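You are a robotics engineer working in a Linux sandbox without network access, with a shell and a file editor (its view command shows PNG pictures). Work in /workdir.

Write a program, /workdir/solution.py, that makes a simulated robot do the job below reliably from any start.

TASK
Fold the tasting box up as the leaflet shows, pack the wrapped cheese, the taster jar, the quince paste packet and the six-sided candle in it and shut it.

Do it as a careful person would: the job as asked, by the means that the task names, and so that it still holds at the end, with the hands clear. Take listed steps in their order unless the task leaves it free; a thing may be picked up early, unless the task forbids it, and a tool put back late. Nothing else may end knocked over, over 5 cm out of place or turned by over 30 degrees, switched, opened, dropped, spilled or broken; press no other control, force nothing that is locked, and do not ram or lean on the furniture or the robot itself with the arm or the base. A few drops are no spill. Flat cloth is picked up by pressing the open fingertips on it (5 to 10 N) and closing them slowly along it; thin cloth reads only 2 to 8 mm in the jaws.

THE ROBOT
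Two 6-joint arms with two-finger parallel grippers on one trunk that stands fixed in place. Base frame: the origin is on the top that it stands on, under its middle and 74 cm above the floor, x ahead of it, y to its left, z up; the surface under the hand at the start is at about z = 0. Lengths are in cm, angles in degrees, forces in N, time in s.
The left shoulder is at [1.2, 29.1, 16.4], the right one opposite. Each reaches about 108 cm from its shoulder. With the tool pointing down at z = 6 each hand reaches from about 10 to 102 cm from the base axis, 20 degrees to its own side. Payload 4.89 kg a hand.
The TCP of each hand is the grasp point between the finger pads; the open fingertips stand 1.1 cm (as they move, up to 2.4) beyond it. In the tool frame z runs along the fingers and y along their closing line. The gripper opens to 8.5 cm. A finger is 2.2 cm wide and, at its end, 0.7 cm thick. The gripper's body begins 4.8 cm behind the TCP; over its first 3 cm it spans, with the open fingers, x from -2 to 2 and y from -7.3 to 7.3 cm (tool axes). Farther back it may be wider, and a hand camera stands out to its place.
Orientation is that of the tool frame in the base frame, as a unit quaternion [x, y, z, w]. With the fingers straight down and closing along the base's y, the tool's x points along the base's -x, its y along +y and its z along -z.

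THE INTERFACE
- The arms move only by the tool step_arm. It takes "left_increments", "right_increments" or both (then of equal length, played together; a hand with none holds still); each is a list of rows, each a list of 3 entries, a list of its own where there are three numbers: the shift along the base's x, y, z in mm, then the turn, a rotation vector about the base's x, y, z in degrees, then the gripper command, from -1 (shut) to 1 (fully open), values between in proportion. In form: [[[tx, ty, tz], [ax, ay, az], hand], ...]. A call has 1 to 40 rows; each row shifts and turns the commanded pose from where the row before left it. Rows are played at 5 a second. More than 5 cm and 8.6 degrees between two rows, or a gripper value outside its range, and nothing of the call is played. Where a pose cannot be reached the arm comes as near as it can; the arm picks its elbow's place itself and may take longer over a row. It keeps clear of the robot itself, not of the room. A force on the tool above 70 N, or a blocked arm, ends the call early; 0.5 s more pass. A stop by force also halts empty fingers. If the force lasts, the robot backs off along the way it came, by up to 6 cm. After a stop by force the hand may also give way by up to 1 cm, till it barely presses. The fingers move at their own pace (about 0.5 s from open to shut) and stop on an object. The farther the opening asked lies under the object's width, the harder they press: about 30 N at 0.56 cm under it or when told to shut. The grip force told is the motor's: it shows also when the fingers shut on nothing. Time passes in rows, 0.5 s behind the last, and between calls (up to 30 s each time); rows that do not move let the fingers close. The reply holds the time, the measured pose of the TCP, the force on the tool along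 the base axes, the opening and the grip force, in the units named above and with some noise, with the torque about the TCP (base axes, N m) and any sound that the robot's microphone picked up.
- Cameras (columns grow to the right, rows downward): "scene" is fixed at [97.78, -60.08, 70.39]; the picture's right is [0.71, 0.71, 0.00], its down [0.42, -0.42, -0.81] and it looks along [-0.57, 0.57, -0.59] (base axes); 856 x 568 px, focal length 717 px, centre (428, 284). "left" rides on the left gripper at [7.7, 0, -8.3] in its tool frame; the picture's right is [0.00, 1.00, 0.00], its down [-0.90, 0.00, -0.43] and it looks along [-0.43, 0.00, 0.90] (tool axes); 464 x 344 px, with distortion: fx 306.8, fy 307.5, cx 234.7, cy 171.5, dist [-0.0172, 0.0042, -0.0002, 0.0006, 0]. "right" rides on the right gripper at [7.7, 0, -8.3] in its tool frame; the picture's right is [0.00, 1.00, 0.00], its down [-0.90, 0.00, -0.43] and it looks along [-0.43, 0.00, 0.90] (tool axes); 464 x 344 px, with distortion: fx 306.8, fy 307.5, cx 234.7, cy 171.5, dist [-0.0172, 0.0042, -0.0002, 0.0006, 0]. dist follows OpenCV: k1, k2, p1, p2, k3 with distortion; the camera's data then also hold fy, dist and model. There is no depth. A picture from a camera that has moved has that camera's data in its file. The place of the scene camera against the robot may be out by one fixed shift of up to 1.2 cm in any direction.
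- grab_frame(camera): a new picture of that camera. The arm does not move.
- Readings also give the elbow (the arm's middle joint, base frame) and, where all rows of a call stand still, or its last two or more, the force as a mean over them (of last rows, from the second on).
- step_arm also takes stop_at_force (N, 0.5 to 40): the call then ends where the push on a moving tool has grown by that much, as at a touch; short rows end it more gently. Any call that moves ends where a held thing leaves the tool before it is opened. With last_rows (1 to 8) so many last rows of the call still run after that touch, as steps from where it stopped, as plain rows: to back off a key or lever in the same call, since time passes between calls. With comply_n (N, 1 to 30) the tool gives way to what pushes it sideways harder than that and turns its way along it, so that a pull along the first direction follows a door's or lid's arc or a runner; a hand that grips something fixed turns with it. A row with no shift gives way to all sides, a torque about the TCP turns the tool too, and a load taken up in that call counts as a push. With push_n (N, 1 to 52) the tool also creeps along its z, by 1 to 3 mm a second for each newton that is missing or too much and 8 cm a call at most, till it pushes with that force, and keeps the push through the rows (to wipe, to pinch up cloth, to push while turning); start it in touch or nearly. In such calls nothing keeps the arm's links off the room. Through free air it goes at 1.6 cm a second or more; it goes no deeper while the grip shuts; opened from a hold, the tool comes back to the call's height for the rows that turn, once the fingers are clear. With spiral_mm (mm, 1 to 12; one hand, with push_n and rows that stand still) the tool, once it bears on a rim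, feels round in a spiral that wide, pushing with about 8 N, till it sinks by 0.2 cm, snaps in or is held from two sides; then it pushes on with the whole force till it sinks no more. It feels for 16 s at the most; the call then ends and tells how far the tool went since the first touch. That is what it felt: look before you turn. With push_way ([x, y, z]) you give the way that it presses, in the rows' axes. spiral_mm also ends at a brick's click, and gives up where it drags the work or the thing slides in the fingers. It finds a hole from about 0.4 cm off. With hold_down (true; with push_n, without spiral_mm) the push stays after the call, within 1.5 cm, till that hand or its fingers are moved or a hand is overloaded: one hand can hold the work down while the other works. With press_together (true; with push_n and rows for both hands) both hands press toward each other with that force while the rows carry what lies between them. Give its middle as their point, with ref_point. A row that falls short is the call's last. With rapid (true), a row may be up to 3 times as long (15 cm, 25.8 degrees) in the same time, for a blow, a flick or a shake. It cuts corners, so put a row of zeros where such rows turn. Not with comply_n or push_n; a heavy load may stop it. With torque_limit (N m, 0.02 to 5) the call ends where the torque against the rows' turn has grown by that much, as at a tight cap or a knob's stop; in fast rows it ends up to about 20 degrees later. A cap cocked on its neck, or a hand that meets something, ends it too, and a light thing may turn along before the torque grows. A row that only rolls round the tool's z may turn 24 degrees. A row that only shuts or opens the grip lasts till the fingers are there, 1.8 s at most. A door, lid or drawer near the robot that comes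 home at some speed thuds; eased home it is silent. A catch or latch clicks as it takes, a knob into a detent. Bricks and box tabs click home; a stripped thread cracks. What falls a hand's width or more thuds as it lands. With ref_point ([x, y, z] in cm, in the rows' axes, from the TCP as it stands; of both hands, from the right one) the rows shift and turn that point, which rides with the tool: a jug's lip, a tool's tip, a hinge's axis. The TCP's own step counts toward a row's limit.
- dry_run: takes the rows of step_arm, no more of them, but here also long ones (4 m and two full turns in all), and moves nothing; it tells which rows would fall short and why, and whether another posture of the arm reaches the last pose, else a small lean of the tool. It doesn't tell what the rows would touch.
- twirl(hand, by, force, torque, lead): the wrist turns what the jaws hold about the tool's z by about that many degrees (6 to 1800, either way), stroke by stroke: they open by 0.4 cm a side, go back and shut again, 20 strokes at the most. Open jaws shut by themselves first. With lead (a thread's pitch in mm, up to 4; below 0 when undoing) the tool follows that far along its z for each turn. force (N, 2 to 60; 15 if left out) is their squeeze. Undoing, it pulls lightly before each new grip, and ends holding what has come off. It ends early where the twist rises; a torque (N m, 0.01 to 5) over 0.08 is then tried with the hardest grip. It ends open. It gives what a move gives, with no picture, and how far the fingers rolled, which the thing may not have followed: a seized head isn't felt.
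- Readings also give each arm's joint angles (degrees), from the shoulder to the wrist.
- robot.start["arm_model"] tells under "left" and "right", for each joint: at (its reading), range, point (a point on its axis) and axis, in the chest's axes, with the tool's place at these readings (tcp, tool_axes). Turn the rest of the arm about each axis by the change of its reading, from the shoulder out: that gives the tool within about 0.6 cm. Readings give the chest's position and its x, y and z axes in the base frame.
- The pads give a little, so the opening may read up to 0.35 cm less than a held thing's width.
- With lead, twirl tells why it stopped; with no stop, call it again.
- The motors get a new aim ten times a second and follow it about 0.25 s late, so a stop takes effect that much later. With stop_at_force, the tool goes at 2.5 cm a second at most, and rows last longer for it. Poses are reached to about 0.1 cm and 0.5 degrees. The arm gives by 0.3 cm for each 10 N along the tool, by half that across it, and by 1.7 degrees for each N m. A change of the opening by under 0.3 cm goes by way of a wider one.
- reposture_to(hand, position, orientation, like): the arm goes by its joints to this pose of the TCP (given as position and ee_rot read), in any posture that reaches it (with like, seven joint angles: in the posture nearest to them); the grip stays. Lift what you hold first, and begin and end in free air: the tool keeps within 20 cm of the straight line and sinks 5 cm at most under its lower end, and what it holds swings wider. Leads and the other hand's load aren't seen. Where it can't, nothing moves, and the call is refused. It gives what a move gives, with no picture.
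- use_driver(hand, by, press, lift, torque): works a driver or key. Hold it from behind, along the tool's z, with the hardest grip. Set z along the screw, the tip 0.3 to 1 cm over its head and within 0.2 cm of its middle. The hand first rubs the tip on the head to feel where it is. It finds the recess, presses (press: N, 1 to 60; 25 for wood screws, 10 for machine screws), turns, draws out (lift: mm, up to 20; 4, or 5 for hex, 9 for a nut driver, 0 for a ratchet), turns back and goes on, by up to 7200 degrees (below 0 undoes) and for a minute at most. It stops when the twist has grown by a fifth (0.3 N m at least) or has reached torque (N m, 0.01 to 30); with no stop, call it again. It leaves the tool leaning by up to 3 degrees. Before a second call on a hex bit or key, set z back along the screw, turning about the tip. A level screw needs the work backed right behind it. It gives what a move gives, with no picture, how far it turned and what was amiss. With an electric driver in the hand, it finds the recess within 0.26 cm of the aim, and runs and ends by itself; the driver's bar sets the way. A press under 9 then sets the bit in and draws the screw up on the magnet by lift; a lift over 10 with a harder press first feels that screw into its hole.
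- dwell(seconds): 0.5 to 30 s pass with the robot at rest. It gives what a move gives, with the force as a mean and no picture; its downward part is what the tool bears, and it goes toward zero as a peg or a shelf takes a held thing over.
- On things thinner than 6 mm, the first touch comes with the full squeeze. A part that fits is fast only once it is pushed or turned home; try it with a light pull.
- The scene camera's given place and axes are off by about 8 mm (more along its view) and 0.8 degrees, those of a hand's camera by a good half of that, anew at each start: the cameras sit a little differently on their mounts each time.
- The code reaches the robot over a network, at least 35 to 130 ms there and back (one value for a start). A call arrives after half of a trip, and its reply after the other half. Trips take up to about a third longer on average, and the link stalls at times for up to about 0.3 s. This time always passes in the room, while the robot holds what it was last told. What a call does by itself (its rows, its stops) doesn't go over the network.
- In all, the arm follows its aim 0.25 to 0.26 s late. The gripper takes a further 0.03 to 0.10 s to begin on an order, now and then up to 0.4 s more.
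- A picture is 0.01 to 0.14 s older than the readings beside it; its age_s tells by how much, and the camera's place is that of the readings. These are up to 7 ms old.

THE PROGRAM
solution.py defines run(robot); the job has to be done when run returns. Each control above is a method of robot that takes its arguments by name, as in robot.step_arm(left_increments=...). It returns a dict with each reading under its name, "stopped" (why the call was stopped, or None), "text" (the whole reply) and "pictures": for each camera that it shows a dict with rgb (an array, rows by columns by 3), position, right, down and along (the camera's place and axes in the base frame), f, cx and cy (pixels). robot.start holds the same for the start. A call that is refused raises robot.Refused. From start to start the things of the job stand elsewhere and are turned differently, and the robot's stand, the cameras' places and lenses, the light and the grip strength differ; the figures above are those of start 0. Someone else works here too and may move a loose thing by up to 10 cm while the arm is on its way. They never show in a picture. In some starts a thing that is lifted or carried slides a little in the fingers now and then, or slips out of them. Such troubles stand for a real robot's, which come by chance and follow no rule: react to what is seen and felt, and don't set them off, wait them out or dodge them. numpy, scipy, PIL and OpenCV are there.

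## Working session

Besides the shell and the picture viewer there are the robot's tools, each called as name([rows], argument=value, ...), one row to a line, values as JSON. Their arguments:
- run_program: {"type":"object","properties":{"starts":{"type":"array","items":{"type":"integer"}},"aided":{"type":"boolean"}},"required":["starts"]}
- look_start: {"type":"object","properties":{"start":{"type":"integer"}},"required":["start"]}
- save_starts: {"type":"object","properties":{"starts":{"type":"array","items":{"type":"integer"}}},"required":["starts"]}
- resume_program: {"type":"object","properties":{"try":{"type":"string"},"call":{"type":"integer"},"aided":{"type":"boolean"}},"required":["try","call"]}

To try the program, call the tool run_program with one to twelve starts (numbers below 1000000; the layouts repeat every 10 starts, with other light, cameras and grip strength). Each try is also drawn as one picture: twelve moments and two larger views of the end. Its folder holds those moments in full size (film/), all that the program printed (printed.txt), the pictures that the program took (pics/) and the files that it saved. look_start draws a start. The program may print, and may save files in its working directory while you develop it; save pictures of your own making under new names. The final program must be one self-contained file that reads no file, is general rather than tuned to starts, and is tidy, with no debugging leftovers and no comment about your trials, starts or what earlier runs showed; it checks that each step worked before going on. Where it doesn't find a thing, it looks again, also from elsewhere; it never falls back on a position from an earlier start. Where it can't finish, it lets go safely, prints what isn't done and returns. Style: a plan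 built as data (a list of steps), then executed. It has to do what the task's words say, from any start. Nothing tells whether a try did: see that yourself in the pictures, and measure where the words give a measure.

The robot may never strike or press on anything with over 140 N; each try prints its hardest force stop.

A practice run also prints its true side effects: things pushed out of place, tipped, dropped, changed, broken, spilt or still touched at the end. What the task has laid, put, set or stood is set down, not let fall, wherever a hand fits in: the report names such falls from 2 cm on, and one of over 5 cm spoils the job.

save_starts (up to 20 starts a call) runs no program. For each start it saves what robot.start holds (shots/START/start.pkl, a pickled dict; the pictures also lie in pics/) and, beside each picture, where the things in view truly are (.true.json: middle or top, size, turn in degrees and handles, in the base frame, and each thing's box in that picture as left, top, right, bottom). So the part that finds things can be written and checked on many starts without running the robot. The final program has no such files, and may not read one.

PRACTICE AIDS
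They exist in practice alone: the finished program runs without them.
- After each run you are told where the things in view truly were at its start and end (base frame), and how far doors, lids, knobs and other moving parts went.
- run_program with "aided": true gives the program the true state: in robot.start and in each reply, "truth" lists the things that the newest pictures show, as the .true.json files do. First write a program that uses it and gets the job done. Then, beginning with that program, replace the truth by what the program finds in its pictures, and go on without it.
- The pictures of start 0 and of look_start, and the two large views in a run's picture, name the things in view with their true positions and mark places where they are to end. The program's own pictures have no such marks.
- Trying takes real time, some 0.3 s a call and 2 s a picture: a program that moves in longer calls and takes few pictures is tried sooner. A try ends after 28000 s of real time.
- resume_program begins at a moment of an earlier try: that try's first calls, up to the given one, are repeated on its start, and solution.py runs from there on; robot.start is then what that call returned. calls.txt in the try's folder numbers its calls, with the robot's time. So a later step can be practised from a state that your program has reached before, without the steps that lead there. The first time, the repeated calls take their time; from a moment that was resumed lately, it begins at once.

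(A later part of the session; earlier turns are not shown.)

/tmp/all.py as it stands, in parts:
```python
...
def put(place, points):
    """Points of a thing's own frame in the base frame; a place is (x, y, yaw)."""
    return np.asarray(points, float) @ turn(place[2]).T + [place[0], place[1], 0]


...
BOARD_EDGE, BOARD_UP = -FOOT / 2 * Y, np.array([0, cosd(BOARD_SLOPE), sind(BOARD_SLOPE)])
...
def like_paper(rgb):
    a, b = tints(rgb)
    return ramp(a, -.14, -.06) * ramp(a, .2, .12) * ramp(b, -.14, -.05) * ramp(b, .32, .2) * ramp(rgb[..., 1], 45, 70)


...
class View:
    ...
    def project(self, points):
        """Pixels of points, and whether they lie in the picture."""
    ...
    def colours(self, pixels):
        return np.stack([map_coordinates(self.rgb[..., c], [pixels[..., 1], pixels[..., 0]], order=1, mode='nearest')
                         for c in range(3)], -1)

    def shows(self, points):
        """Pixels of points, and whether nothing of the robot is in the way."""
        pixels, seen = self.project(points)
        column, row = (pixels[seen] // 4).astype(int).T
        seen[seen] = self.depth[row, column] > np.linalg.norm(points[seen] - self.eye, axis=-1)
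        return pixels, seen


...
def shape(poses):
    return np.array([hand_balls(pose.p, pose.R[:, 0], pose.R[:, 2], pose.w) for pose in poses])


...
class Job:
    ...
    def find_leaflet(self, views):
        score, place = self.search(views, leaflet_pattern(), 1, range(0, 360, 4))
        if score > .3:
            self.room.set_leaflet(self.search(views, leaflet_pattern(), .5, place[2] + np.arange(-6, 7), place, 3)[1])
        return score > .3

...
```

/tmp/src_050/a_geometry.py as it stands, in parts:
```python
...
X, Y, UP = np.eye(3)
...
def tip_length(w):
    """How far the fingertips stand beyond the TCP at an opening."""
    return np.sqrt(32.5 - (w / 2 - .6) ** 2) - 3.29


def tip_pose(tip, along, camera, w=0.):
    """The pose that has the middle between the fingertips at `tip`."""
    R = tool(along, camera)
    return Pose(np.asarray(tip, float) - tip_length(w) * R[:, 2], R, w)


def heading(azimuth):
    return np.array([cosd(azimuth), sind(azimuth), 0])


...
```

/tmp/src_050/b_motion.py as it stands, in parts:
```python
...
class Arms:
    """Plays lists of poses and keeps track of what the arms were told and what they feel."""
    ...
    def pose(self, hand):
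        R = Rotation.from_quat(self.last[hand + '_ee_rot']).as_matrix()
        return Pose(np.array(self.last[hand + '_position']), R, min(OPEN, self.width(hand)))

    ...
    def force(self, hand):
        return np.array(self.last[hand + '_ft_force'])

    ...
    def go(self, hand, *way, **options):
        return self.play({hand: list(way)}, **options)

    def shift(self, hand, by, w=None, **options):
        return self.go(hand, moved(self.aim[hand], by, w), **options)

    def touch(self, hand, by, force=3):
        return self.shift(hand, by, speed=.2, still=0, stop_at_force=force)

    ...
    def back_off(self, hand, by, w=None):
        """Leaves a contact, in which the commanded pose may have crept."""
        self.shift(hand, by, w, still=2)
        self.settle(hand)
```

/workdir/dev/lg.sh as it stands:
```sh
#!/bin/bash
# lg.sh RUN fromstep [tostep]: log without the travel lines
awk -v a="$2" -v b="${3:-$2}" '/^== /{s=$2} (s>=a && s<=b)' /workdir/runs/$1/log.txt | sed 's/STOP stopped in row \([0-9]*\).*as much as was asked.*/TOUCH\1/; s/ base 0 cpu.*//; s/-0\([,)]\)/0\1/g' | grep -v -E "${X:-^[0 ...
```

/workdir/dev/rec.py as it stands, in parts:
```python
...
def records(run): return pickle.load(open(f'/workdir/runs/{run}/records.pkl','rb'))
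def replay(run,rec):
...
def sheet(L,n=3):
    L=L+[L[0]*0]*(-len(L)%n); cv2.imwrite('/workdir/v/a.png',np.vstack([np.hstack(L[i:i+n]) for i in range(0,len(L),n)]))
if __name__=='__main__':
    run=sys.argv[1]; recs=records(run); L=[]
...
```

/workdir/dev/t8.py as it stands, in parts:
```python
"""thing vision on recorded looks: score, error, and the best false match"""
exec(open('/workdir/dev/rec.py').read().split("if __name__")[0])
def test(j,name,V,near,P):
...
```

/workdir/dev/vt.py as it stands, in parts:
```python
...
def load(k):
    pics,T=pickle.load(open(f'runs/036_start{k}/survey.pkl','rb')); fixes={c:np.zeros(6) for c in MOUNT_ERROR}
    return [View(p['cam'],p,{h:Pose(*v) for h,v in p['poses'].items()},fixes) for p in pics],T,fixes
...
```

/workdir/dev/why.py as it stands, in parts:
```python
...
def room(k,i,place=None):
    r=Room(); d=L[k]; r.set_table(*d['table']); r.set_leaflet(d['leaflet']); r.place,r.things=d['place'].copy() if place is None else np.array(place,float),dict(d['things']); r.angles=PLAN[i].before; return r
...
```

```bash
cd /workdir; cat > dev/lf.py <<'E'
import sys; sys.argv=sys.argv[:1]+sys.argv[1:]
exec(open('dev/rec.py').read().split("if __name__")[0])
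L=[]
for run in sys.argv[1:]:
  for rec in records(run):
    if rec['kind']=='leaflet' and len(rec['views'])<6:
        j,V=replay(run,rec); j.find_leaflet(V); P=j.room.leaflet; print(run,P,rec['T']['leaflet'])
        for v in V[-2:]:
            I=v.rgb[...,::-1].astype('u1').copy()
            B=put(P,[BOARD_EDGE+BOARD_UP*u+x*X for x,u in ((-21,0),(21,0),(21,29.7),(-21,29.7))]); px,ok=v.project(B)
            cv2.polylines(I,[(px*16).astype('i4')],True,(0,0,255),1,cv2.LINE_AA,4)
            if I.shape[1]>464:
                c=px.mean(0); x,y=np.clip(c-[232,172],0,np.array(I.shape[1::-1])-[464,344]).astype(int); I=I[y:y+344,x:x+464]
            L.append(I)
sheet(L,4)
E
python3 dev/lf.py 050_start15 050_start18
```

```text
050_start15 [17.8 14.3 87. ] {'name': 'leaflet', 'centre': [18.3, 14.0, 13.3], 'size': [42.0, 19.3, 26.5], 'yaw': 87.0, 'tilt': 0, 'foot_top_z': [0.0, 26.5], 'n': 459}
050_start15 [50.3 37.8 88. ] {'name': 'leaflet', 'centre': [50.6, 37.9, 13.3], 'size': [42.0, 19.3, 26.5], 'yaw': 87.0, 'tilt': 0, 'foot_top_z': [0.0, 26.5], 'n': 504}
050_start15 [50.8 38.3 88. ] {'name': 'leaflet', 'centre': [50.6, 37.9, 13.3], 'size': [42.0, 19.3, 26.5], 'yaw': 87.0, 'tilt': 0, 'foot_top_z': [0.0, 26.5], 'n': 553}
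050_start18 [ 40.42   3.8  272.  ] {'name': 'leaflet', 'centre': [39.9, 3.7, 13.3], 'size': [42.0, 19.3, 26.5], 'yaw': -87.0, 'tilt': 0, 'foot_top_z': [0.0, 26.5], 'n': 38}
050_start18 [ 50.42  23.8  274.  ] {'name': 'leaflet', 'centre': [50.3, 23.7, 13.3], 'size': [42.0, 19.3, 26.5], 'yaw': -87.0, 'tilt': 0, 'foot_top_z': [0.0, 26.5], 'n': 49}
050_start18 [ 50.42  23.8  272.  ] {'name': 'leaflet', 'centre': [50.3, 23.7, 13.3], 'size': [42.0, 19.3, 26.5], 'yaw': -87.0, 'tilt': 0, 'foot_top_z': [0.0, 26.5], 'n': 703}
050_start18 [ 39.92   3.3  272.  ] {'name': 'leaflet', 'centre': [39.9, 3.6, 13.3], 'size': [42.0, 19.3, 26.5], 'yaw': -88.0, 'tilt': 0, 'foot_top_z': [0.0, 26.5], 'n': 714}
```

View /workdir/v/a.png

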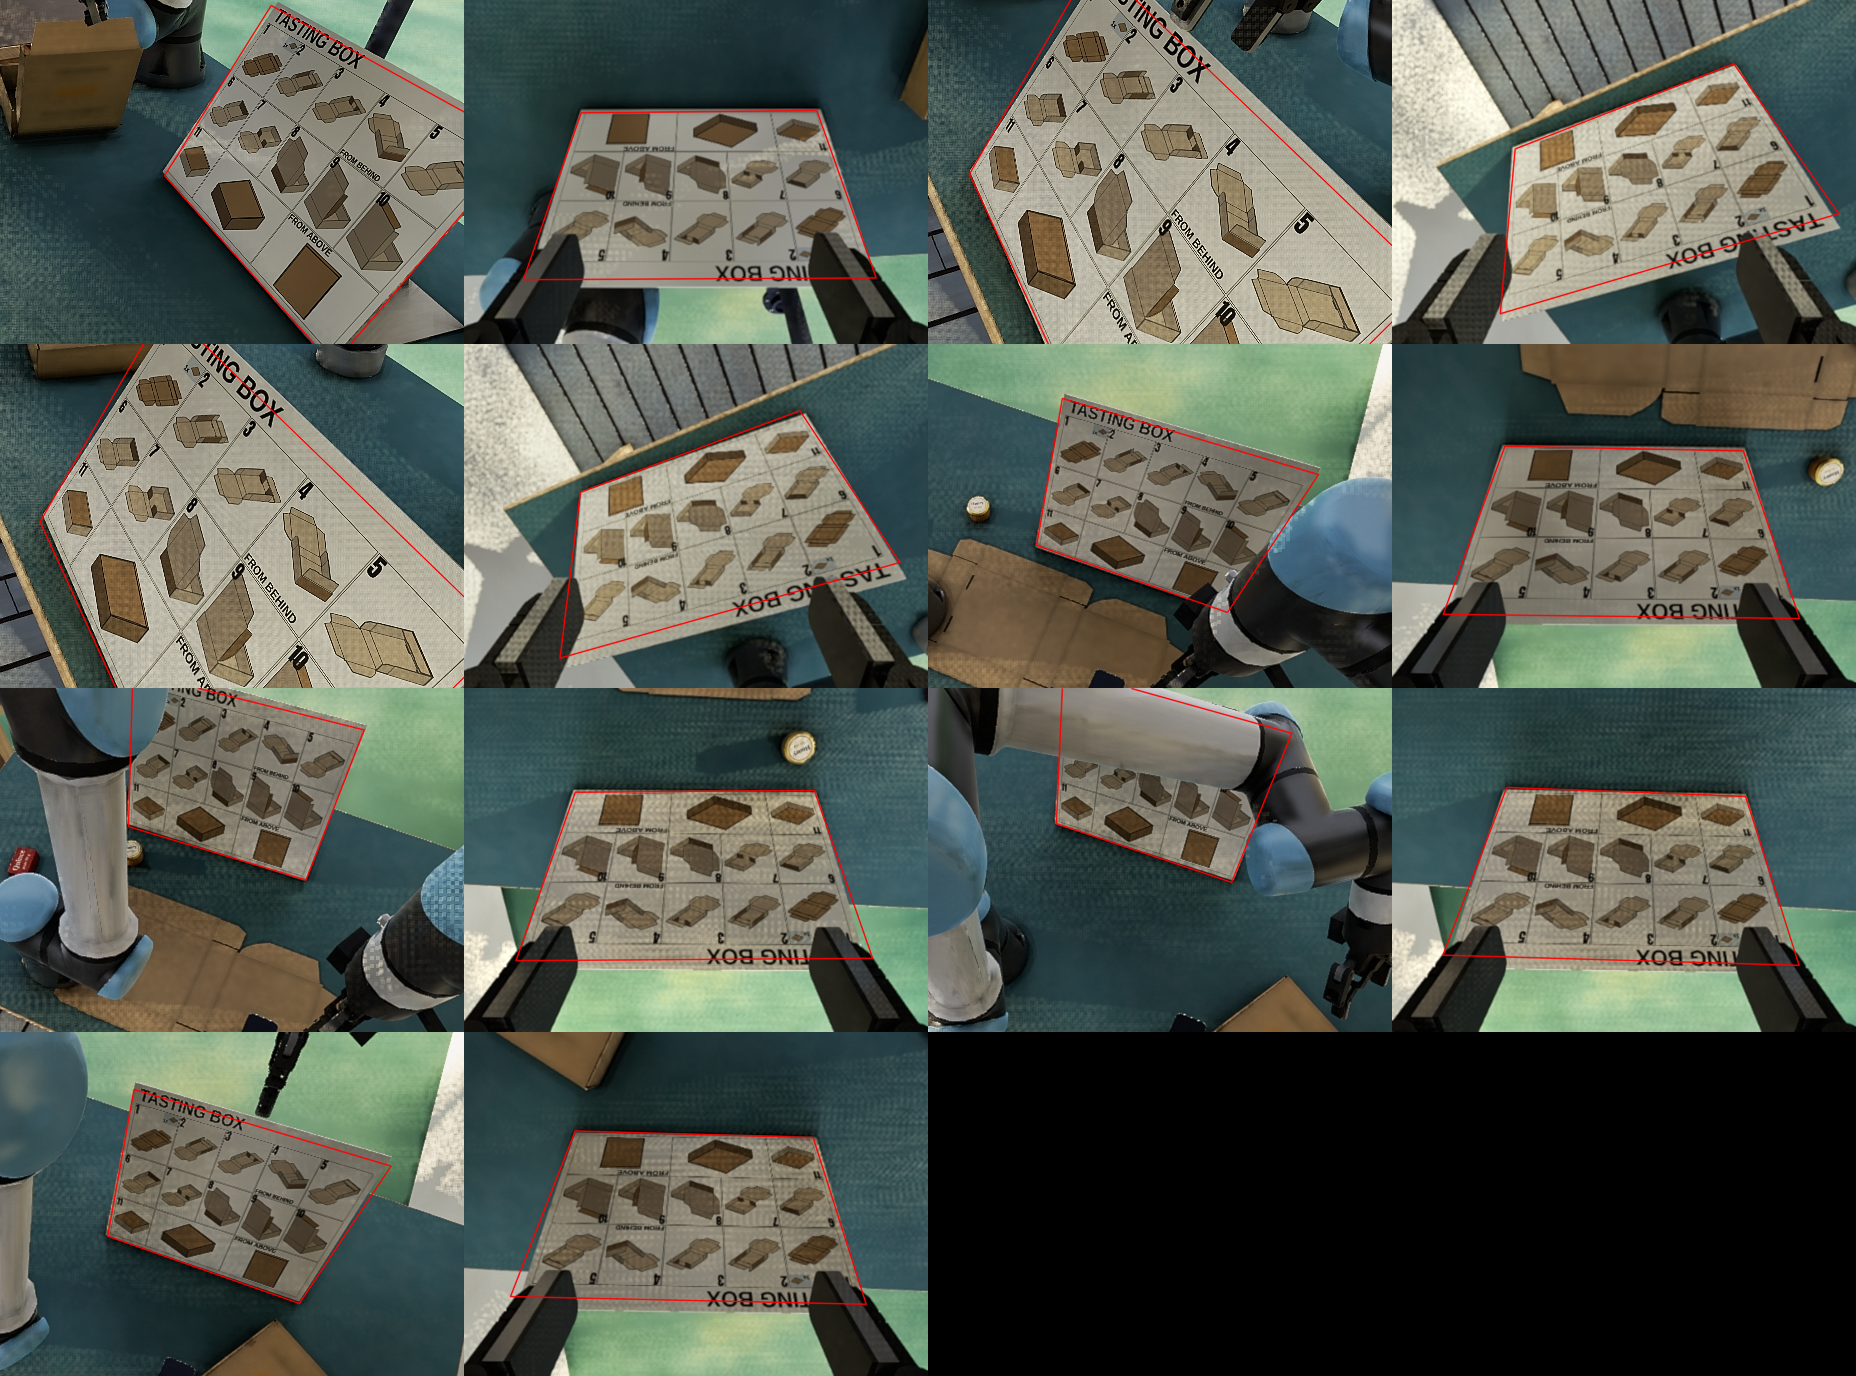

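```bash
cd /workdir; cat > dev/lf2.py <<'E'
exec(open('dev/rec.py').read().split("if __name__")[0])
D=[]
for run in ['050_start15','050_start18']:
  for rec in records(run):
    if rec['kind']=='leaflet' and len(rec['views'])<6:
        j,V=replay(run,rec); t=rec['T']['leaflet']; D+=[(np.array([*t['centre'][:2],t['yaw']]),v) for v in V[-2:]]
def sc(y,z,dy,dz):
    tot=0
    for P,v in D:
        xs=np.arange(-20,20.1,1); a=put(P,[(x,y-dy,z-dz) for x in xs]); b=put(P,[(x,y+dy,z+dz) for x in xs])
        (pa,oa),(pb,ob)=v.shows(a),v.shows(b); ok=oa&ob
        if ok.any(): tot+=(like_paper(v.colours(pa[ok]))-like_paper(v.colours(pb[ok]))).sum()
    return tot
print(sorted([(round(sc(y,z,.15,.26)),round(y,1),round(z,1)) for y in np.arange(3,6.5,.2) for z in np.arange(25.5,27.5,.2)])[-6:])
print(sorted([(round(-sc(y,z,.15,.26)),round(y,1),round(z,1)) for y in np.arange(-11,-8,.2) for z in np.arange(-.4,1.5,.2)])[-6:])
E
python3 dev/lf2.py; N=1 python3 dev/rec.py 050_start12 65 66 67
```

```text
[(355, np.float64(5.2), np.float64(26.9)), (361, np.float64(5.2), np.float64(27.1)), (361, np.float64(5.8), np.float64(26.5)), (361, np.float64(6.0), np.float64(26.3)), (362, np.float64(5.4), np.float64(26.9)), (362, np.float64(5.6), np.float64(26.7))]
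[(488, np.float64(-10.0), np.float64(1.2)), (507, np.float64(-9.8), np.float64(1.0)), (507, np.float64(-9.6), np.float64(0.4)), (510, np.float64(-9.8), np.float64(0.6)), (514, np.float64(-9.6), np.float64(0.2)), (521, np.float64(-9.8), np.float64(0.8))]
```

View /workdir/v/a.png

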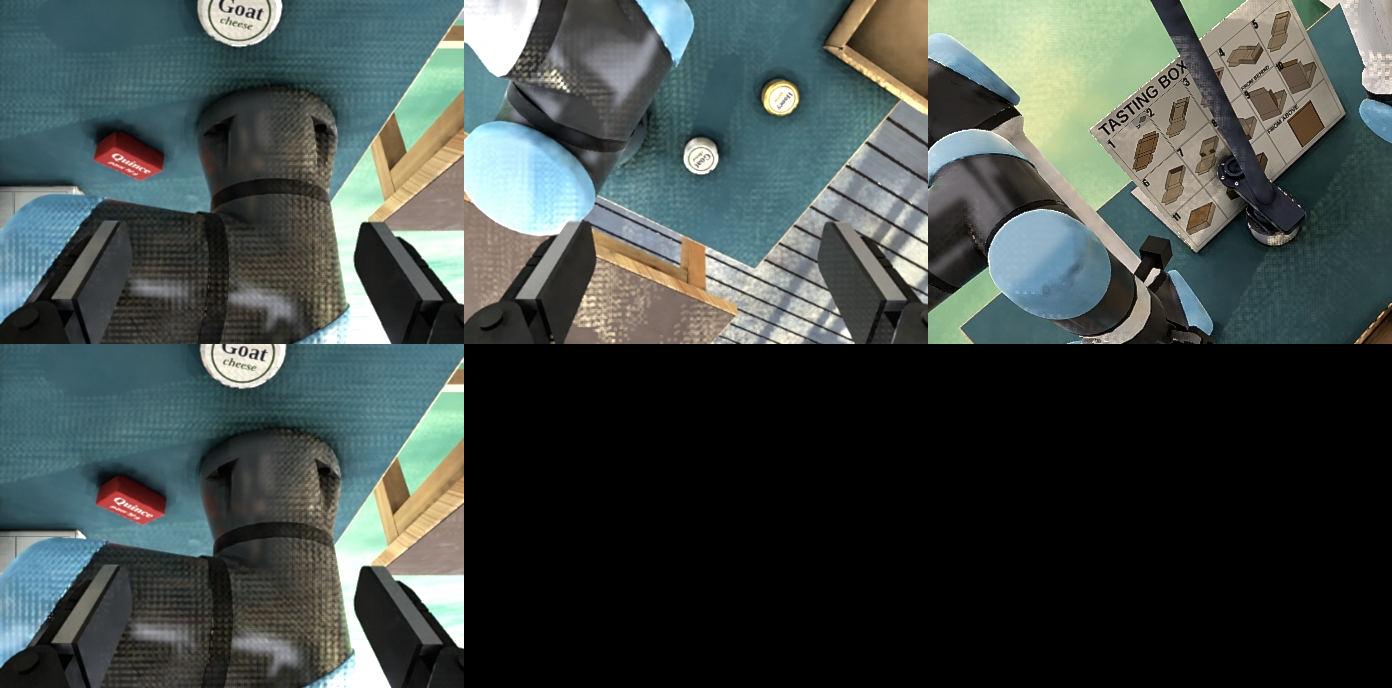

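```bash
cd /workdir
python3 - <<'E'
import pickle,numpy as np
np.set_printoptions(precision=0,suppress=True)
L=pickle.load(open('dev/layouts.pkl','rb'))
for k in range(10): d=L[k]; print(k,d['table'],d['place'],{n[:3]:p[:2] for n,p in d['things'].items()})
E
cat dev/mk.py dev/ed.py
```

```text
0 (array([29.,  1.,  1.]), array([35., 66.])) [ 51. -12. -15.] {'che': array([ 29., -40.]), 'jar': array([ 40., -36.]), 'qui': array([ 25., -27.]), 'can': array([31., 38.])}
1 (array([27., -0., 90.]), array([65., 37.])) [53. -9.  4.] {'che': array([ 43., -44.]), 'jar': array([ 34., -40.]), 'qui': array([ 45., -36.]), 'can': array([40., 36.])}
2 (array([12., 10., 90.]), array([65., 31.])) [28.  8. 33.] {'che': array([ 22., -39.]), 'jar': array([ 27., -25.]), 'qui': array([  3., -26.]), 'can': array([30., 40.])}
3 (array([-2., 10., 90.]), array([65., 36.])) [ 18.   2. -25.] {'che': array([ 28., -22.]), 'jar': array([ 13., -25.]), 'qui': array([  3., -25.]), 'can': array([20., 43.])}
4 (array([ 3., 11., 90.]), array([66., 36.])) [22.  1. 26.] {'che': array([ 28., -25.]), 'jar': array([ 17., -22.]), 'qui': array([ 20., -34.]), 'can': array([30., 50.])}
5 (array([28., 10., 90.]), array([65., 37.])) [48. -5.  3.] {'che': array([ 56., -31.]), 'jar': array([ 33., -33.]), 'qui': array([ 25., -18.]), 'can': array([61., 30.])}
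6 (array([ 5., 16.,  0.]), array([34., 67.])) [24.  4. 14.] {'che': array([ 32., -22.]), 'jar': array([ 32., -33.]), 'qui': array([ 17., -25.]), 'can': array([31., 58.])}
7 (array([ 2., 14., 90.]), array([65., 37.])) [ 21.   2. -20.] {'che': array([ 25., -34.]), 'jar': array([  4., -17.]), 'qui': array([ 27., -21.]), 'can': array([30., 45.])}
8 (array([28., 16., 89.]), array([66., 37.])) [  12.   24. -179.] {'che': array([ 1., 62.]), 'jar': array([32., 39.]), 'qui': array([21., 60.]), 'can': array([  3., -25.])}
9 (array([ 28., -10.,  90.]), array([65., 37.])) [ 49. -21.  -8.] {'che': array([ 61., -46.]), 'jar': array([ 46., -47.]), 'qui': array([ 27., -37.]), 'can': array([39., 24.])}
"""mk.py [HELP=1] [UPTO=n] [TROUBLES=n] [from=runs/NNN_startK:step] -> solution.py with the dev wrapper; mk.py final -> plain."""
import sys,glob,pickle,numpy as np
src=''.join(open(f).read() for f in sorted(glob.glob('/workdir/src/*.py')))
if sys.argv[1:]==['final']: open('/workdir/solution.py','w').write(src); sys.exit()
o=dict(HELP='0',UPTO='99',TROUBLES='7',FIRST='0',STATE='None'); o.update(a.split('=',1) for a in sys.argv[1:])
if 'from' in o:
    d,i=o.pop('from').split(':'); r=[r for r in pickle.load(open(f'/workdir/runs/{d}/records.pkl','rb')) if r['kind']=='step' and r['i']==int(i)][0]
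    np.set_printoptions(precision=5); o['STATE']=repr(r['state']).replace('array(','np.array('); o['FIRST']=i; print('resume at call',r['state']['n'])
extra=open(o.pop('extra')).read() if 'extra' in o else ''
open('/workdir/solution.py','w').write(src+open('/workdir/dev/wrap.py').read()+''.join(f'{k} = {v}\n' for k,v in o.items())+extra)
def sub(f,a,b,n=1):
    import glob
    f=glob.glob(f'/workdir/src/{f}*.py')[0] if '/' not in f else f
    s=open(f).read(); assert s.count(a)>=1,(f,a); open(f,'w').write(s.replace(a,b) if n==0 else s.replace(a,b,n))
def between(f,a,b,new):
    import glob
    f=glob.glob(f'/workdir/src/{f}*.py')[0] if '/' not in f else f
    s=open(f).read(); i=s.index(a); j=s.index(b,i+1) if b else len(s); open(f,'w').write(s[:i]+new+s[j:])
```

```bash
cd /workdir; cat > dev/e30.py <<'E'

def run(robot):
    A = Arms(robot); h = 'right'; out = {}
    A.shift('left', 20 * UP); A.shift(h, 15 * UP)
    def P(p, z, d): return tip_pose([*p[:2], z], -UP, -X, 0.)
    p0 = np.array([34., -42, 0]); A.go(h, P(p0, 35, 0), P(p0, 3, 0), still=3)
    for rep in range(2):
      for az in (70, 20):
        d = heading(az)
        for mode, (dz, far, speed) in dict(A=(-.06, 1.1, .4), B=(-.06, .25, .08), C=(-.06, 1.1, .1), D=(.1, 1.1, .4), E=(0, 1.1, .4), F=(-.06, .25, .25)).items():
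            try:
                A.go(h, P(p0, .7, d)); A.touch(h, -1.1 * UP); z = A.pose(h).p[2] - tip_length(0) + dz
                A.go(h, P(p0, z, d)); f = A.force(h)[2]; z1 = A.pose(h).p[2] - tip_length(0)
                A.go(h, P(p0 + far * d, z, d), speed=speed, still=3); r = f'{f:.0f}/{A.force(h)[2]:.0f}({z1:.2f},{A.pose(h).p[2] - tip_length(0):.2f})'
            except Trouble as t: r = 'SPIKE'
            out.setdefault(mode, []).append(r); A.back_off(h, .8 * UP)
    for m in out: print(m, *out[m])
E
cat src/a_geometry.py src/b_motion.py dev/e30.py > solution.py
```

```text
(no output)
```

run_program(starts=[8,18], aided=true)

```text
start 8: the program ran to its end; ended at 177 s after 123 calls; force stops 1, the hardest at 70 N; side effects: none; picture: runs/051_start8/film.png
truly, at the start (base frame, cm): tasting box middle [11.6, 24.3, 0.2], turned -179.0 degrees; wrapped cheese middle [0.9, 61.5, 1.4], turned 66.0 degrees; tasting box inside top [11.6, 24.2, 0.3], turned -179.0 degrees; taster jar middle [32.3, 39.2, 1.6], turned -58.0 degrees; quince paste packet middle [20.7, 59.7, 1.2], turned 12.0 degrees; six-sided candle middle [2.9, -24.9, 1.3], turned 41.0 degrees; leaflet middle [39.9, 3.7, 13.3], turned -87.0 degrees; tasting box left back ear middle [23.6, 12.3, 0.2], turned to 0.0 degrees (shut 90.0, open 0.0); tasting box left lid wing middle [22.8, 0.1, 0.2], turned to 0.0 degrees (shut 90.0, open 0.0); tasting box left side middle [23.4, 24.6, 0.2], turned to 0.0 degrees (shut 90.0, open 0.0)
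truly, at the end (base frame, cm): tasting box middle [11.6, 24.3, 0.2], turned -179.0 degrees; wrapped cheese middle [0.9, 61.5, 1.4], turned 66.0 degrees; tasting box inside top [11.6, 24.2, 0.3], turned -179.0 degrees; taster jar middle [32.3, 39.2, 1.6], turned -58.0 degrees; quince paste packet middle [20.7, 59.7, 1.2], turned 12.0 degrees; six-sided candle middle [2.9, -24.9, 1.3], turned 41.0 degrees; tasting box lid flap middle [12.2, -11.1, 0.2], turned to 0.0 degrees (shut 90.0, open 0.0); tasting box left lid wing middle [22.8, 0.1, 0.2], turned to 0.0 degrees (shut 90.0, open 0.0)
truly, parts that move: tasting box left back ear turns from 90 (shut) to 0 (open) degrees: 0 at the start, 0 to 0 on the way, 0 at the end; tasting box left lid wing turns from 90 (shut) to 0 (open) degrees: 0 at the start, 0 to 0 on the way, 0 at the end; tasting box left side turns from 90 (shut) to 0 (open) degrees: 0 at the start, 0 to 0 on the way, 0 at the end; tasting box lid flap turns from 90 (shut) to 0 (open) degrees: 0 at the start, 0 to 0 on the way, 0 at the end
A 2/4(-0.01,0.04) 0/2(-0.01,0.03) 3/-0(0.01,0.02) SPIKE
B 4/-1(0.01,0.02) 3/1(0.01,0.02) 3/1(0.01,0.00) 3/4(0.01,0.03)
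C 5/0(0.02,0.00) 3/1(0.01,0.01) 3/0(0.01,0.01) 2/1(0.02,0.02)
D -0/1(0.05,0.07) -1/0(0.12,0.07) -0/-0(0.12,0.11) 1/-1(0.11,0.08)
E 0/3(0.01,0.00) 0/3(0.02,0.01) 0/-0(0.03,-0.01) 0/-0(0.02,0.05)
F 2/4(0.00,0.01) 3/4(0.02,0.01) 3/4(0.00,0.02) -0/-1(0.02,0.03)

start 18: the program ran to its end; ended at 179 s after 123 calls; force stops 1, the hardest at 70 N; side effects: none; picture: runs/051_start18/film.png
truly, at the start (base frame, cm): tasting box middle [11.6, 24.3, 0.2], turned -179.0 degrees; wrapped cheese middle [0.9, 61.5, 1.4], turned 66.0 degrees; tasting box inside top [11.6, 24.2, 0.3], turned -179.0 degrees; quince paste packet middle [20.7, 59.7, 1.2], turned 12.0 degrees; six-sided candle middle [2.9, -24.9, 1.3], turned 41.0 degrees; leaflet middle [39.9, 3.7, 13.3], turned -87.0 degrees; tasting box left back ear middle [23.6, 12.3, 0.2], turned to 0.0 degrees (shut 90.0, open 0.0); tasting box left lid wing middle [22.8, 0.1, 0.2], turned to 0.0 degrees (shut 90.0, open 0.0); tasting box left side middle [23.4, 24.6, 0.2], turned to 0.0 degrees (shut 90.0, open 0.0); tasting box lid middle [12.0, 0.2, 0.2], turned to 0.0 degrees (shut 90.0, open 0.0); tasting box back wall middle [11.8, 12.0, 0.2], turned to -0.0 degrees (shut 90.0, open 0.0); tasting box lid flap middle [12.2, -11.1, 0.2], turned to 0.0 degrees (shut 90.0, open 0.0)
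truly, at the end (base frame, cm): tasting box middle [11.6, 24.3, 0.2], turned -179.0 degrees; wrapped cheese middle [0.9, 61.5, 1.4], turned 66.0 degrees; tasting box inside top [11.6, 24.2, 0.3], turned -179.0 degrees; quince paste packet middle [20.7, 59.7, 1.2], turned 12.0 degrees; six-sided candle middle [2.9, -24.9, 1.3], turned 41.0 degrees; tasting box lid flap middle [12.2, -11.1, 0.2], turned to 0.0 degrees (shut 90.0, open 0.0); tasting box left lid wing middle [22.8, 0.1, 0.2], turned to 0.0 degrees (shut 90.0, open 0.0)
truly, parts that move: tasting box left back ear turns from 90 (shut) to 0 (open) degrees: 0 at the start, 0 to 0 on the way, 0 at the end; tasting box left lid wing turns from 90 (shut) to 0 (open) degrees: 0 at the start, 0 to 0 on the way, 0 at the end; tasting box left side turns from 90 (shut) to 0 (open) degrees: 0 at the start, 0 to 0 on the way, 0 at the end; tasting box lid turns from 90 (shut) to 0 (open) degrees: 0 at the start, 0 to 0 on the way, 0 at the end; tasting box back wall turns from 90 (shut) to 0 (open) degrees: -0 at the start, -0 to -0 on the way, -0 at the end; tasting box lid flap turns from 90 (shut) to 0 (open) degrees: 0 at the start, 0 to 0 on the way, 0 at the end
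A 3/4(0.00,0.00) SPIKE 4/4(0.01,0.00) 3/5(0.01,0.00)
B 3/3(0.03,0.02) 0/3(0.01,0.00) 3/-1(0.01,0.02) 3/4(0.02,0.01)
C 2/1(0.02,0.01) 4/5(0.01,0.01) 3/3(0.00,0.00) 3/8(0.02,0.02)
D 0/-0(0.10,0.11) -0/-0(0.13,0.10) 0/-1(0.07,0.19) 0/-0(0.10,0.07)
E 1/-0(0.02,0.02) 1/1(0.02,0.03) 0/0(0.02,-0.01) -1/0(0.02,0.03)
F 2/3(0.03,0.01) 0/0(0.00,0.00) 0/3(0.01,0.01) 1/-1(0.02,-0.01)
```

```bash
cd /workdir; W=150 bash dev/lg.sh 050_start13 1 | head -22; W=150 bash dev/lg.sh 050_start11 8 | grep -v -E "SEE|back_off|hold_down|retreat" | head -50; W=150 bash dev/lg.sh 050_start12 4 | grep -v -E "SEE|back_off|hold_down|retreat" | head -44
```

```text
== 1 fold up the left side at call 63
   SEE#10 True err (0.06,0.00,-0.19) 
70 148s drag<stroke L6 tip(9.48,0.06,3.35) w2.42 F(0,0,1) |   
71 149s drag<stroke L5 tip(9.16,0.05,3.34) w0.34 F(0,0,0) | rs=90 at=(18.5,2.3,-25.5)  
72 156s drag<stroke L29 tip(9.19,0.05,3.34) w0.22 F(0,0,1) | at=(26.6,5.3,-11.0)  
73 157s drag<stroke L3 tip(9.19,0.05,3.35) w2.39 F(0,1,0) |   
74 159s back_off<let_go L5 tip(9.09,0.12,10.41) w2.39 F(-1,-1,1) |   
   SEE#11 True err (0.05,0.01,0.10) 
   CHOICE left 1 1.7 cpu 1
   SEE#12 True err (0.19,-0.04,0.08) 
84 173s hold_down<start R4 tip(4.20,-3.51,1.70) w0.00 F(0,0,0) |   
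85 175s touch<hold_down R13 tip(4.21,-3.47,0.54) w0.00 F(0,0,1) |  TOUCH8
86 177s press<hold_down R6 tip(4.21,-3.48,0.42) w0.00 F(-5,-3,47) |   
   SEE#13 True err (0.20,-0.03,0.11) 
90 180s work L8 tip(-16.13,-0.07,0.65) w0.00 F(0,0,0) rF(-4,-2,48) |   
91 181s touch<feel_table L6 tip(-16.00,-0.00,0.00) w0.00 F(0,0,0) rF(-4,-2,48) |  TOUCH6
92 182s feel_table<work L2 tip(-16.07,0.02,0.00) w0.00 F(1,0,2) rF(-4,-3,48) | at=(26.6,5.3,-11.1)  
93 184s bear_on<work L6 tip(-15.54,-0.11,0.03) w0.00 F(-18,1,9) rF(-3,-3,47) | at=(26.7,5.3,-11.1)  
94 186s bear_on<work L4 tip(-15.55,-0.09,0.03) w0.00 F(-16,0,8) rF(-3,-3,47) | at=(26.7,5.3,-11.0)  
95 188s work L10 tip(-14.75,-0.16,2.28) w0.00 F(0,-1,0) rF(-2,-2,48) | at=(26.7,5.3,-11.2)  
96 190s work L4 tip(-16.18,-0.19,0.00) w0.00 F(0,0,4) rF(0,-3,47) |   
97 191s work L4 tip(-15.52,-0.14,0.01) w0.00 F(-10,-1,5) rF(-1,-2,48) |   
== 8 fold up the back wall at call 326
   CHOICE left (-1, -1) 4.0 cpu 0
338 602s lift<work L8 tip(-14.97,28.61,0.78) w0.00 F(0,0,0) rF(-1,-3,47) |   
339 604s touch<feel_table L6 tip(-14.89,28.73,0.00) w0.00 F(0,0,0) rF(-1,-3,46) |  TOUCH6
340 605s feel_table<lift L2 tip(-14.92,28.76,0.01) w0.00 F(1,0,2) rF(-1,-3,46) |   
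341 606s lift<work L4 tip(-14.36,28.71,0.02) w0.00 F(-3,-2,2) rF(-1,-3,46) | at=(46.5,11.7,-21.2)  
342 608s press<lift L6 tip(-14.33,28.71,0.02) w0.00 F(-5,-1,4) rF(-2,-2,46) |   
343 615s carry<lift L31 tip(-12.62,20.53,15.49) w0.00 F(0,1,0) rF(0,0,47) | bw=2 lid=-2 lw=1 at=(46.5,11.7,-21.3)  
345 618s lift<work L3 tip(-15.46,20.45,21.48) w0.00 F(0,0,0) rF(3,0,45) |   
349 621s lift<work L10 tip(-15.19,28.78,0.56) w0.00 F(0,1,0) rF(2,-1,46) | at=(46.5,11.7,-21.4)  
350 623s touch<feel_table L6 tip(-15.14,28.81,0.01) w0.00 F(-1,0,2) rF(2,-1,45) |  TOUCH6
351 624s feel_table<lift L2 tip(-15.06,28.64,0.00) w0.00 F(0,1,2) rF(2,-1,46) |   
352 625s lift<work L4 tip(-14.22,28.55,0.02) w0.00 F(-6,0,3) rF(2,0,46) |   
353 627s press<lift L6 tip(-14.31,28.50,0.02) w0.00 F(-5,0,4) rF(3,-1,46) | at=(46.5,11.7,-21.6)  
354 634s carry<lift L31 tip(-13.03,20.34,15.51) w0.00 F(0,0,0) rF(2,-1,46) | bw=6 at=(46.6,11.7,-21.8)  
356 636s lift<work L3 tip(-15.65,20.34,21.40) w0.00 F(0,0,0) rF(2,-2,49) | at=(46.6,11.7,-21.7)  
360 640s lift<work L10 tip(-15.09,28.75,0.89) w0.00 F(0,1,0) rF(2,-1,48) |   
361 642s touch<feel_table L6 tip(-15.03,28.75,0.02) w0.00 F(-1,1,1) rF(1,-2,49) |  TOUCH6
362 643s feel_table<lift L2 tip(-15.02,28.65,0.04) w0.00 F(0,1,3) rF(2,-1,47) |   
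363 644s lift<work L4 tip(-14.33,28.63,0.03) w0.00 F(-8,0,3) rF(1,-2,47) | at=(46.6,11.7,-21.8)  
364 646s press<lift L6 tip(-14.27,28.64,0.01) w0.00 F(-5,2,3) rF(3,-1,47) | at=(46.6,11.7,-21.9)  
365 653s carry<lift L31 tip(-12.19,20.43,15.48) w0.00 F(0,-1,0) rF(4,0,48) | bw=3 lid=-3 at=(46.6,11.7,-22.1)  
367 656s lift<work L3 tip(-15.72,20.44,21.52) w0.00 F(0,0,0) rF(3,0,46) |   
   RETREAT <run_path>.Trouble: the back wall slips off the fingers
   CHOICE left (-1, -1) 4.0 cpu 0
390 677s lift<work L9 tip(-15.13,28.72,0.80) w0.00 F(1,0,0) rF(-1,-3,46) |   
391 679s touch<feel_table L6 tip(-15.13,28.73,0.01) w0.00 F(0,1,1) rF(-1,-3,46) |  TOUCH6
392 680s feel_table<lift L2 tip(-14.96,28.78,0.00) w0.00 F(1,-1,0) rF(-1,-3,47) | bw=4  
393 682s lift<work L4 tip(-14.24,28.77,0.00) w0.00 F(-7,1,2) rF(-1,-2,47) |   
394 684s press<lift L6 tip(-14.20,28.77,0.00) w0.00 F(-3,2,2) rF(0,-3,46) | at=(46.6,11.6,-22.2)  
395 690s carry<lift L31 tip(-13.56,20.41,15.57) w0.00 F(-1,1,0) rF(2,-1,46) | bw=5 lid=-2 at=(46.6,11.6,-22.8)  
397 693s lift<work L3 tip(-15.79,20.33,21.59) w0.00 F(1,0,0) rF(2,-1,45) |   
401 696s lift<work L10 tip(-15.15,28.63,0.90) w0.00 F(1,0,0) rF(2,-1,45) | at=(46.6,11.6,-22.7)  
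402 698s touch<feel_table L6 tip(-14.98,28.75,0.02) w0.00 F(0,0,0) rF(1,-2,46) | wt=93 TOUCH6
403 699s feel_table<lift L2 tip(-15.04,28.70,-0.03) w0.00 F(1,0,2) rF(2,-2,46) |   
404 701s lift<work L4 tip(-14.25,28.64,0.01) w0.00 F(-4,-2,7) rF(2,-1,45) |   
405 702s press<lift L6 tip(-14.35,28.61,0.01) w0.00 F(-5,-2,7) rF(3,-1,45) | at=(46.6,11.6,-22.9)  
406 709s carry<lift L31 tip(-14.27,20.41,15.32) w0.00 F(-5,1,-1) rF(1,-2,48) | bw=48 lw=2 at=(46.7,11.6,-23.2)  
407 715s carry<lift L24 tip(-14.25,7.06,18.71) w0.00 F(-4,0,0) rF(4,-2,47) | bw=88 at=(46.7,11.6,-23.5)  
408 723s carry<lift L40 tip(-14.18,27.49,5.22) w0.00 F(-6,0,-2) rF(5,0,47) | bw=16 at=(46.8,11.6,-23.8)  
409 726s carry<lift L9 tip(-13.62,28.23,1.25) w0.00 F(0,1,0) rF(4,0,46) | bw=5 lid=-3 lw=1  
411 728s lift<work L3 tip(-16.14,28.10,7.35) w0.00 F(-1,0,1) rF(5,-1,47) |   
412 730s travel<let_go L6 tip(-16.32,28.28,17.33) w0.00 F(0,1,0) rF(4,0,46) | at=(46.8,11.6,-24.0)  
== 4 fold up the front wall at call 149
   CHOICE left (1, 1) 4.0 cpu 0
161 298s lift<work L8 tip(10.66,-18.99,2.35) w0.00 F(-1,0,0) rF(-4,-1,48) |   
162 300s lift<work L7 tip(9.88,-18.96,0.40) w0.00 F(0,0,0) rF(-4,-1,47) |   
163 302s press<lift L6 tip(8.21,-18.93,0.34) w0.00 F(-1,-1,0) rF(-2,-1,47) |   
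164 306s carry<lift L15 tip(3.99,-14.98,6.59) w0.00 F(-1,-1,0) rF(-3,0,47) |   
166 309s lift<work L3 tip(11.04,-14.93,12.59) w0.00 F(0,0,0) rF(-4,-1,47) |   
170 311s lift<work L6 tip(10.65,-18.12,4.98) w0.00 F(0,0,0) rF(-3,-1,47) |   
171 313s lift<work L9 tip(9.78,-18.14,2.28) w0.00 F(0,0,0) rF(-3,0,46) |   
172 315s press<lift L6 tip(8.10,-18.18,2.27) w0.00 F(0,0,0) rF(-2,0,45) | at=(35.9,-0.8,40.4)  
173 318s carry<lift L11 tip(5.03,-15.14,5.71) w0.00 F(0,0,0) rF(-4,0,46) |   
175 320s lift<work L3 tip(10.90,-15.27,11.90) w0.00 F(0,0,0) rF(-3,0,46) |   
179 323s lift<work L5 tip(10.56,-17.91,4.77) w0.00 F(0,0,0) rF(-3,0,46) |   
180 325s lift<work L9 tip(9.78,-17.85,2.22) w0.00 F(0,-1,0) rF(-3,-1,47) |   
181 327s press<lift L6 tip(8.10,-17.84,2.19) w0.00 F(0,-1,-1) rF(-2,0,46) |   
182 330s carry<lift L11 tip(5.05,-14.79,5.74) w0.00 F(0,1,0) rF(-2,0,46) |   
184 332s lift<work L3 tip(11.00,-14.87,11.74) w0.00 F(0,-1,1) rF(-2,0,45) |   
   RETREAT <run_path>.Trouble: the front wall slips off the fingers
   CHOICE right (-1, 1) 4.0 cpu 0
207 356s lift<work lF(-4,2,48) R8 tip(-10.48,-19.13,0.57) w0.00 F(0,-1,0) | at=(35.8,-0.8,40.1)  
208 358s touch<feel_table lF(-3,3,46) R6 tip(-10.43,-19.11,0.03) w0.00 F(0,0,0) |  TOUCH6
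209 359s feel_table<lift lF(-3,2,47) R2 tip(-10.52,-19.06,0.00) w0.00 F(1,0,2) |   
210 360s lift<work lF(-3,2,47) R4 tip(-9.77,-19.00,0.01) w0.00 F(-4,0,3) |   
211 362s press<lift lF(-2,1,46) R6 tip(-9.78,-18.99,0.01) w0.00 F(-10,-1,5) | at=(35.8,-0.8,40.3)  
212 366s carry<lift lF(0,1,46) R18 tip(-9.76,-14.85,7.56) w0.00 F(-9,-2,0) | fw=52 wt=5 iw=4 rs=87 rfe=85 ls=87 lfe=85 at=(35.9,-0.8,40.9)  
213 369s carry<lift lF(1,1,46) R12 tip(-9.80,-9.85,9.23) w0.00 F(-9,-3,-1) | fw=85 rfe=89 lfe=89 at=(36.0,-0.8,41.1)  
214 373s carry<lift lF(3,0,45) R16 tip(-9.79,-16.60,6.00) w0.00 F(-8,-2,2) | fw=38 wt=2 iw=2 rfe=84 lfe=83 at=(36.0,-0.7,41.3)  
216 375s lift<work lF(4,0,48) R3 tip(-11.32,-16.59,12.02) w0.00 F(0,0,0) |   
```

```bash
cd /workdir; cat > dev/ang.py <<'E'
import sys,pickle,glob,re
import numpy as np
exec(open('dev/rec.py').read().split("if __name__")[0])
for run in sys.argv[1:]:
    R={r['i']:r for r in records(run) if r['kind']=='step'}; out=run[4:]
    for i,names in ((1,['right side']),(2,['left side']),(4,['right side','left side','right front ear','left front ear']),(5,['front wall']),(8,['right back ear','left back ear','right side','left side']),(9,['right back ear','left back ear']),(12,['right wing','left wing','flap']),(17,['back wall','lid','flap'])):
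        if i in R: out+=f' |{i}: '+' '.join(f"{R[i]['true'][1].get(n,-1):.0f}/{R[i]['state']['angles'].get(n,-1):.0f}" for n in names)
    print(out)
E
python3 dev/ang.py 050_start1{0..9};  W=150 bash dev/lg.sh 050_start11 6 7| grep -v -E "back_off|hold_down|retreat" | head -50
```

```text
start10 |1: 92/92 |2: 92/92 |4: 87/86 88/89 82/84 82/84 |5: 38/40 |8: 92/93 92/93 91/90 91/90 |9: 92/93 92/93 |12: 93/91 94/97 54/52 |17: 90/41 26/24 54/56
start11 |1: 92/91 |2: 92/92 |4: 88/87 87/87 84/83 82/81 |5: 38/40 |8: 92/93 92/98 91/90 91/90 |9: 92/94 92/94 |12: 93/92 93/96 52/54 |17: 90/43 27/25 44/45
start12 |1: 92/91 |2: 92/91 |4: 88/89 88/89 84/84 83/75 |5: 38/38 |8: 91/93 92/96 91/90 91/90 |9: 91/93 92/93 |12: 93/90 93/93 50/51
start13 |1: 92/91 |2: 93/91 |4: 89/91 88/88 83/84 83/84 |5: 39/40 |8: 92/93 91/93 91/90 91/90 |9: 92/93 91/92
start14 |1: 92/91 |2: 92/92 |4: 88/91 88/87 82/84 84/84 |5: 39/40 |8: 91/93 91/93 91/90 91/90 |9: 91/93 91/93 |12: 93/90 94/96 54/54 |17: 2/42 27/25 54/53
start15 |1: 92/90 |2: 92/92 |4: 87/86 88/88 83/84 83/83 |5: 38/39 |8: 92/93 91/90 90/90 91/90 |9: 92/93 91/93 |12: 92/94 93/92 53/53 |17: 4/39 27/26 42/47
start16 |1: 92/91 |2: 92/92 |4: 88/91 88/88 84/84 82/84 |5: 39/39 |8: 93/93 92/93 91/90 91/90 |9: 93/93 92/93 |12: 92/90 94/96 54/53 |17: 4/41 27/26 54/54
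start17 |1: 92/90 |2: 92/90 |4: 90/90 88/87 83/84 83/79 |5: 39/40 |8: 92/93 92/93 91/90 91/90
start18 |1: 92/92 |2: 92/92 |4: 88/88 88/88 82/84 83/84 |5: 38/39 |8: 92/93 92/93 91/90 91/90 |9: 92/93 92/93 |12: 94/92 93/94 54/55 |17: 89/44 30/27 42/44
start19 |1: 92/92 |2: 92/91 |4: 88/88 87/88 82/84 83/86 |5: 39/40 |8: 92/93 92/93 91/90 91/90 |9: 92/93 92/92 |12: 93/91 93/95 53/53 |17: 88/43 27/25 46/47
== 6 tuck in the right back ear at call 286
   CHOICE left -1 3.8 cpu 0
287 527s travel<bring L16 tip(13.77,10.00,20.17) w0.00 F(0,0,0) | lid=0  
   SEE#41 True err (0.07,0.02,-0.18) iw:90/86
   SEE#42 True err (0.04,0.00,0.25) iw:90/86
298 540s work L8 tip(13.39,9.98,1.32) w0.00 F(0,0,0) rF(-2,0,46) |   
299 548s work L38 tip(7.01,5.31,1.34) w0.00 F(-1,0,0) rF(-2,0,47) | rs=91 rbe=169  
300 551s work L10 tip(5.74,12.38,8.42) w0.00 F(1,0,0) rF(-2,0,47) | rbe=92  
   SEE#43 True err (-0.06,0.06,-0.22) iw:90/86
== 7 tuck in the left back ear at call 306
   CHOICE left 1 2.7 cpu 0
   SEE#45 True err (-0.02,0.03,-0.26) iw:90/86
   SEE#46 True err (0.08,-0.00,-0.11) iw:90/86
318 570s work L8 tip(-13.33,10.10,1.27) w0.00 F(0,0,0) rF(-1,0,46) |   
319 578s work L38 tip(-6.99,5.33,1.36) w0.00 F(1,0,0) rF(-1,-1,45) | ls=91 lbe=169  
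320 581s work L10 tip(-5.67,12.33,8.32) w0.00 F(0,0,0) rF(0,-2,46) | lbe=92  
   SEE#47 True err (0.04,0.08,-0.15) lbe:98/92 iw:90/86
```

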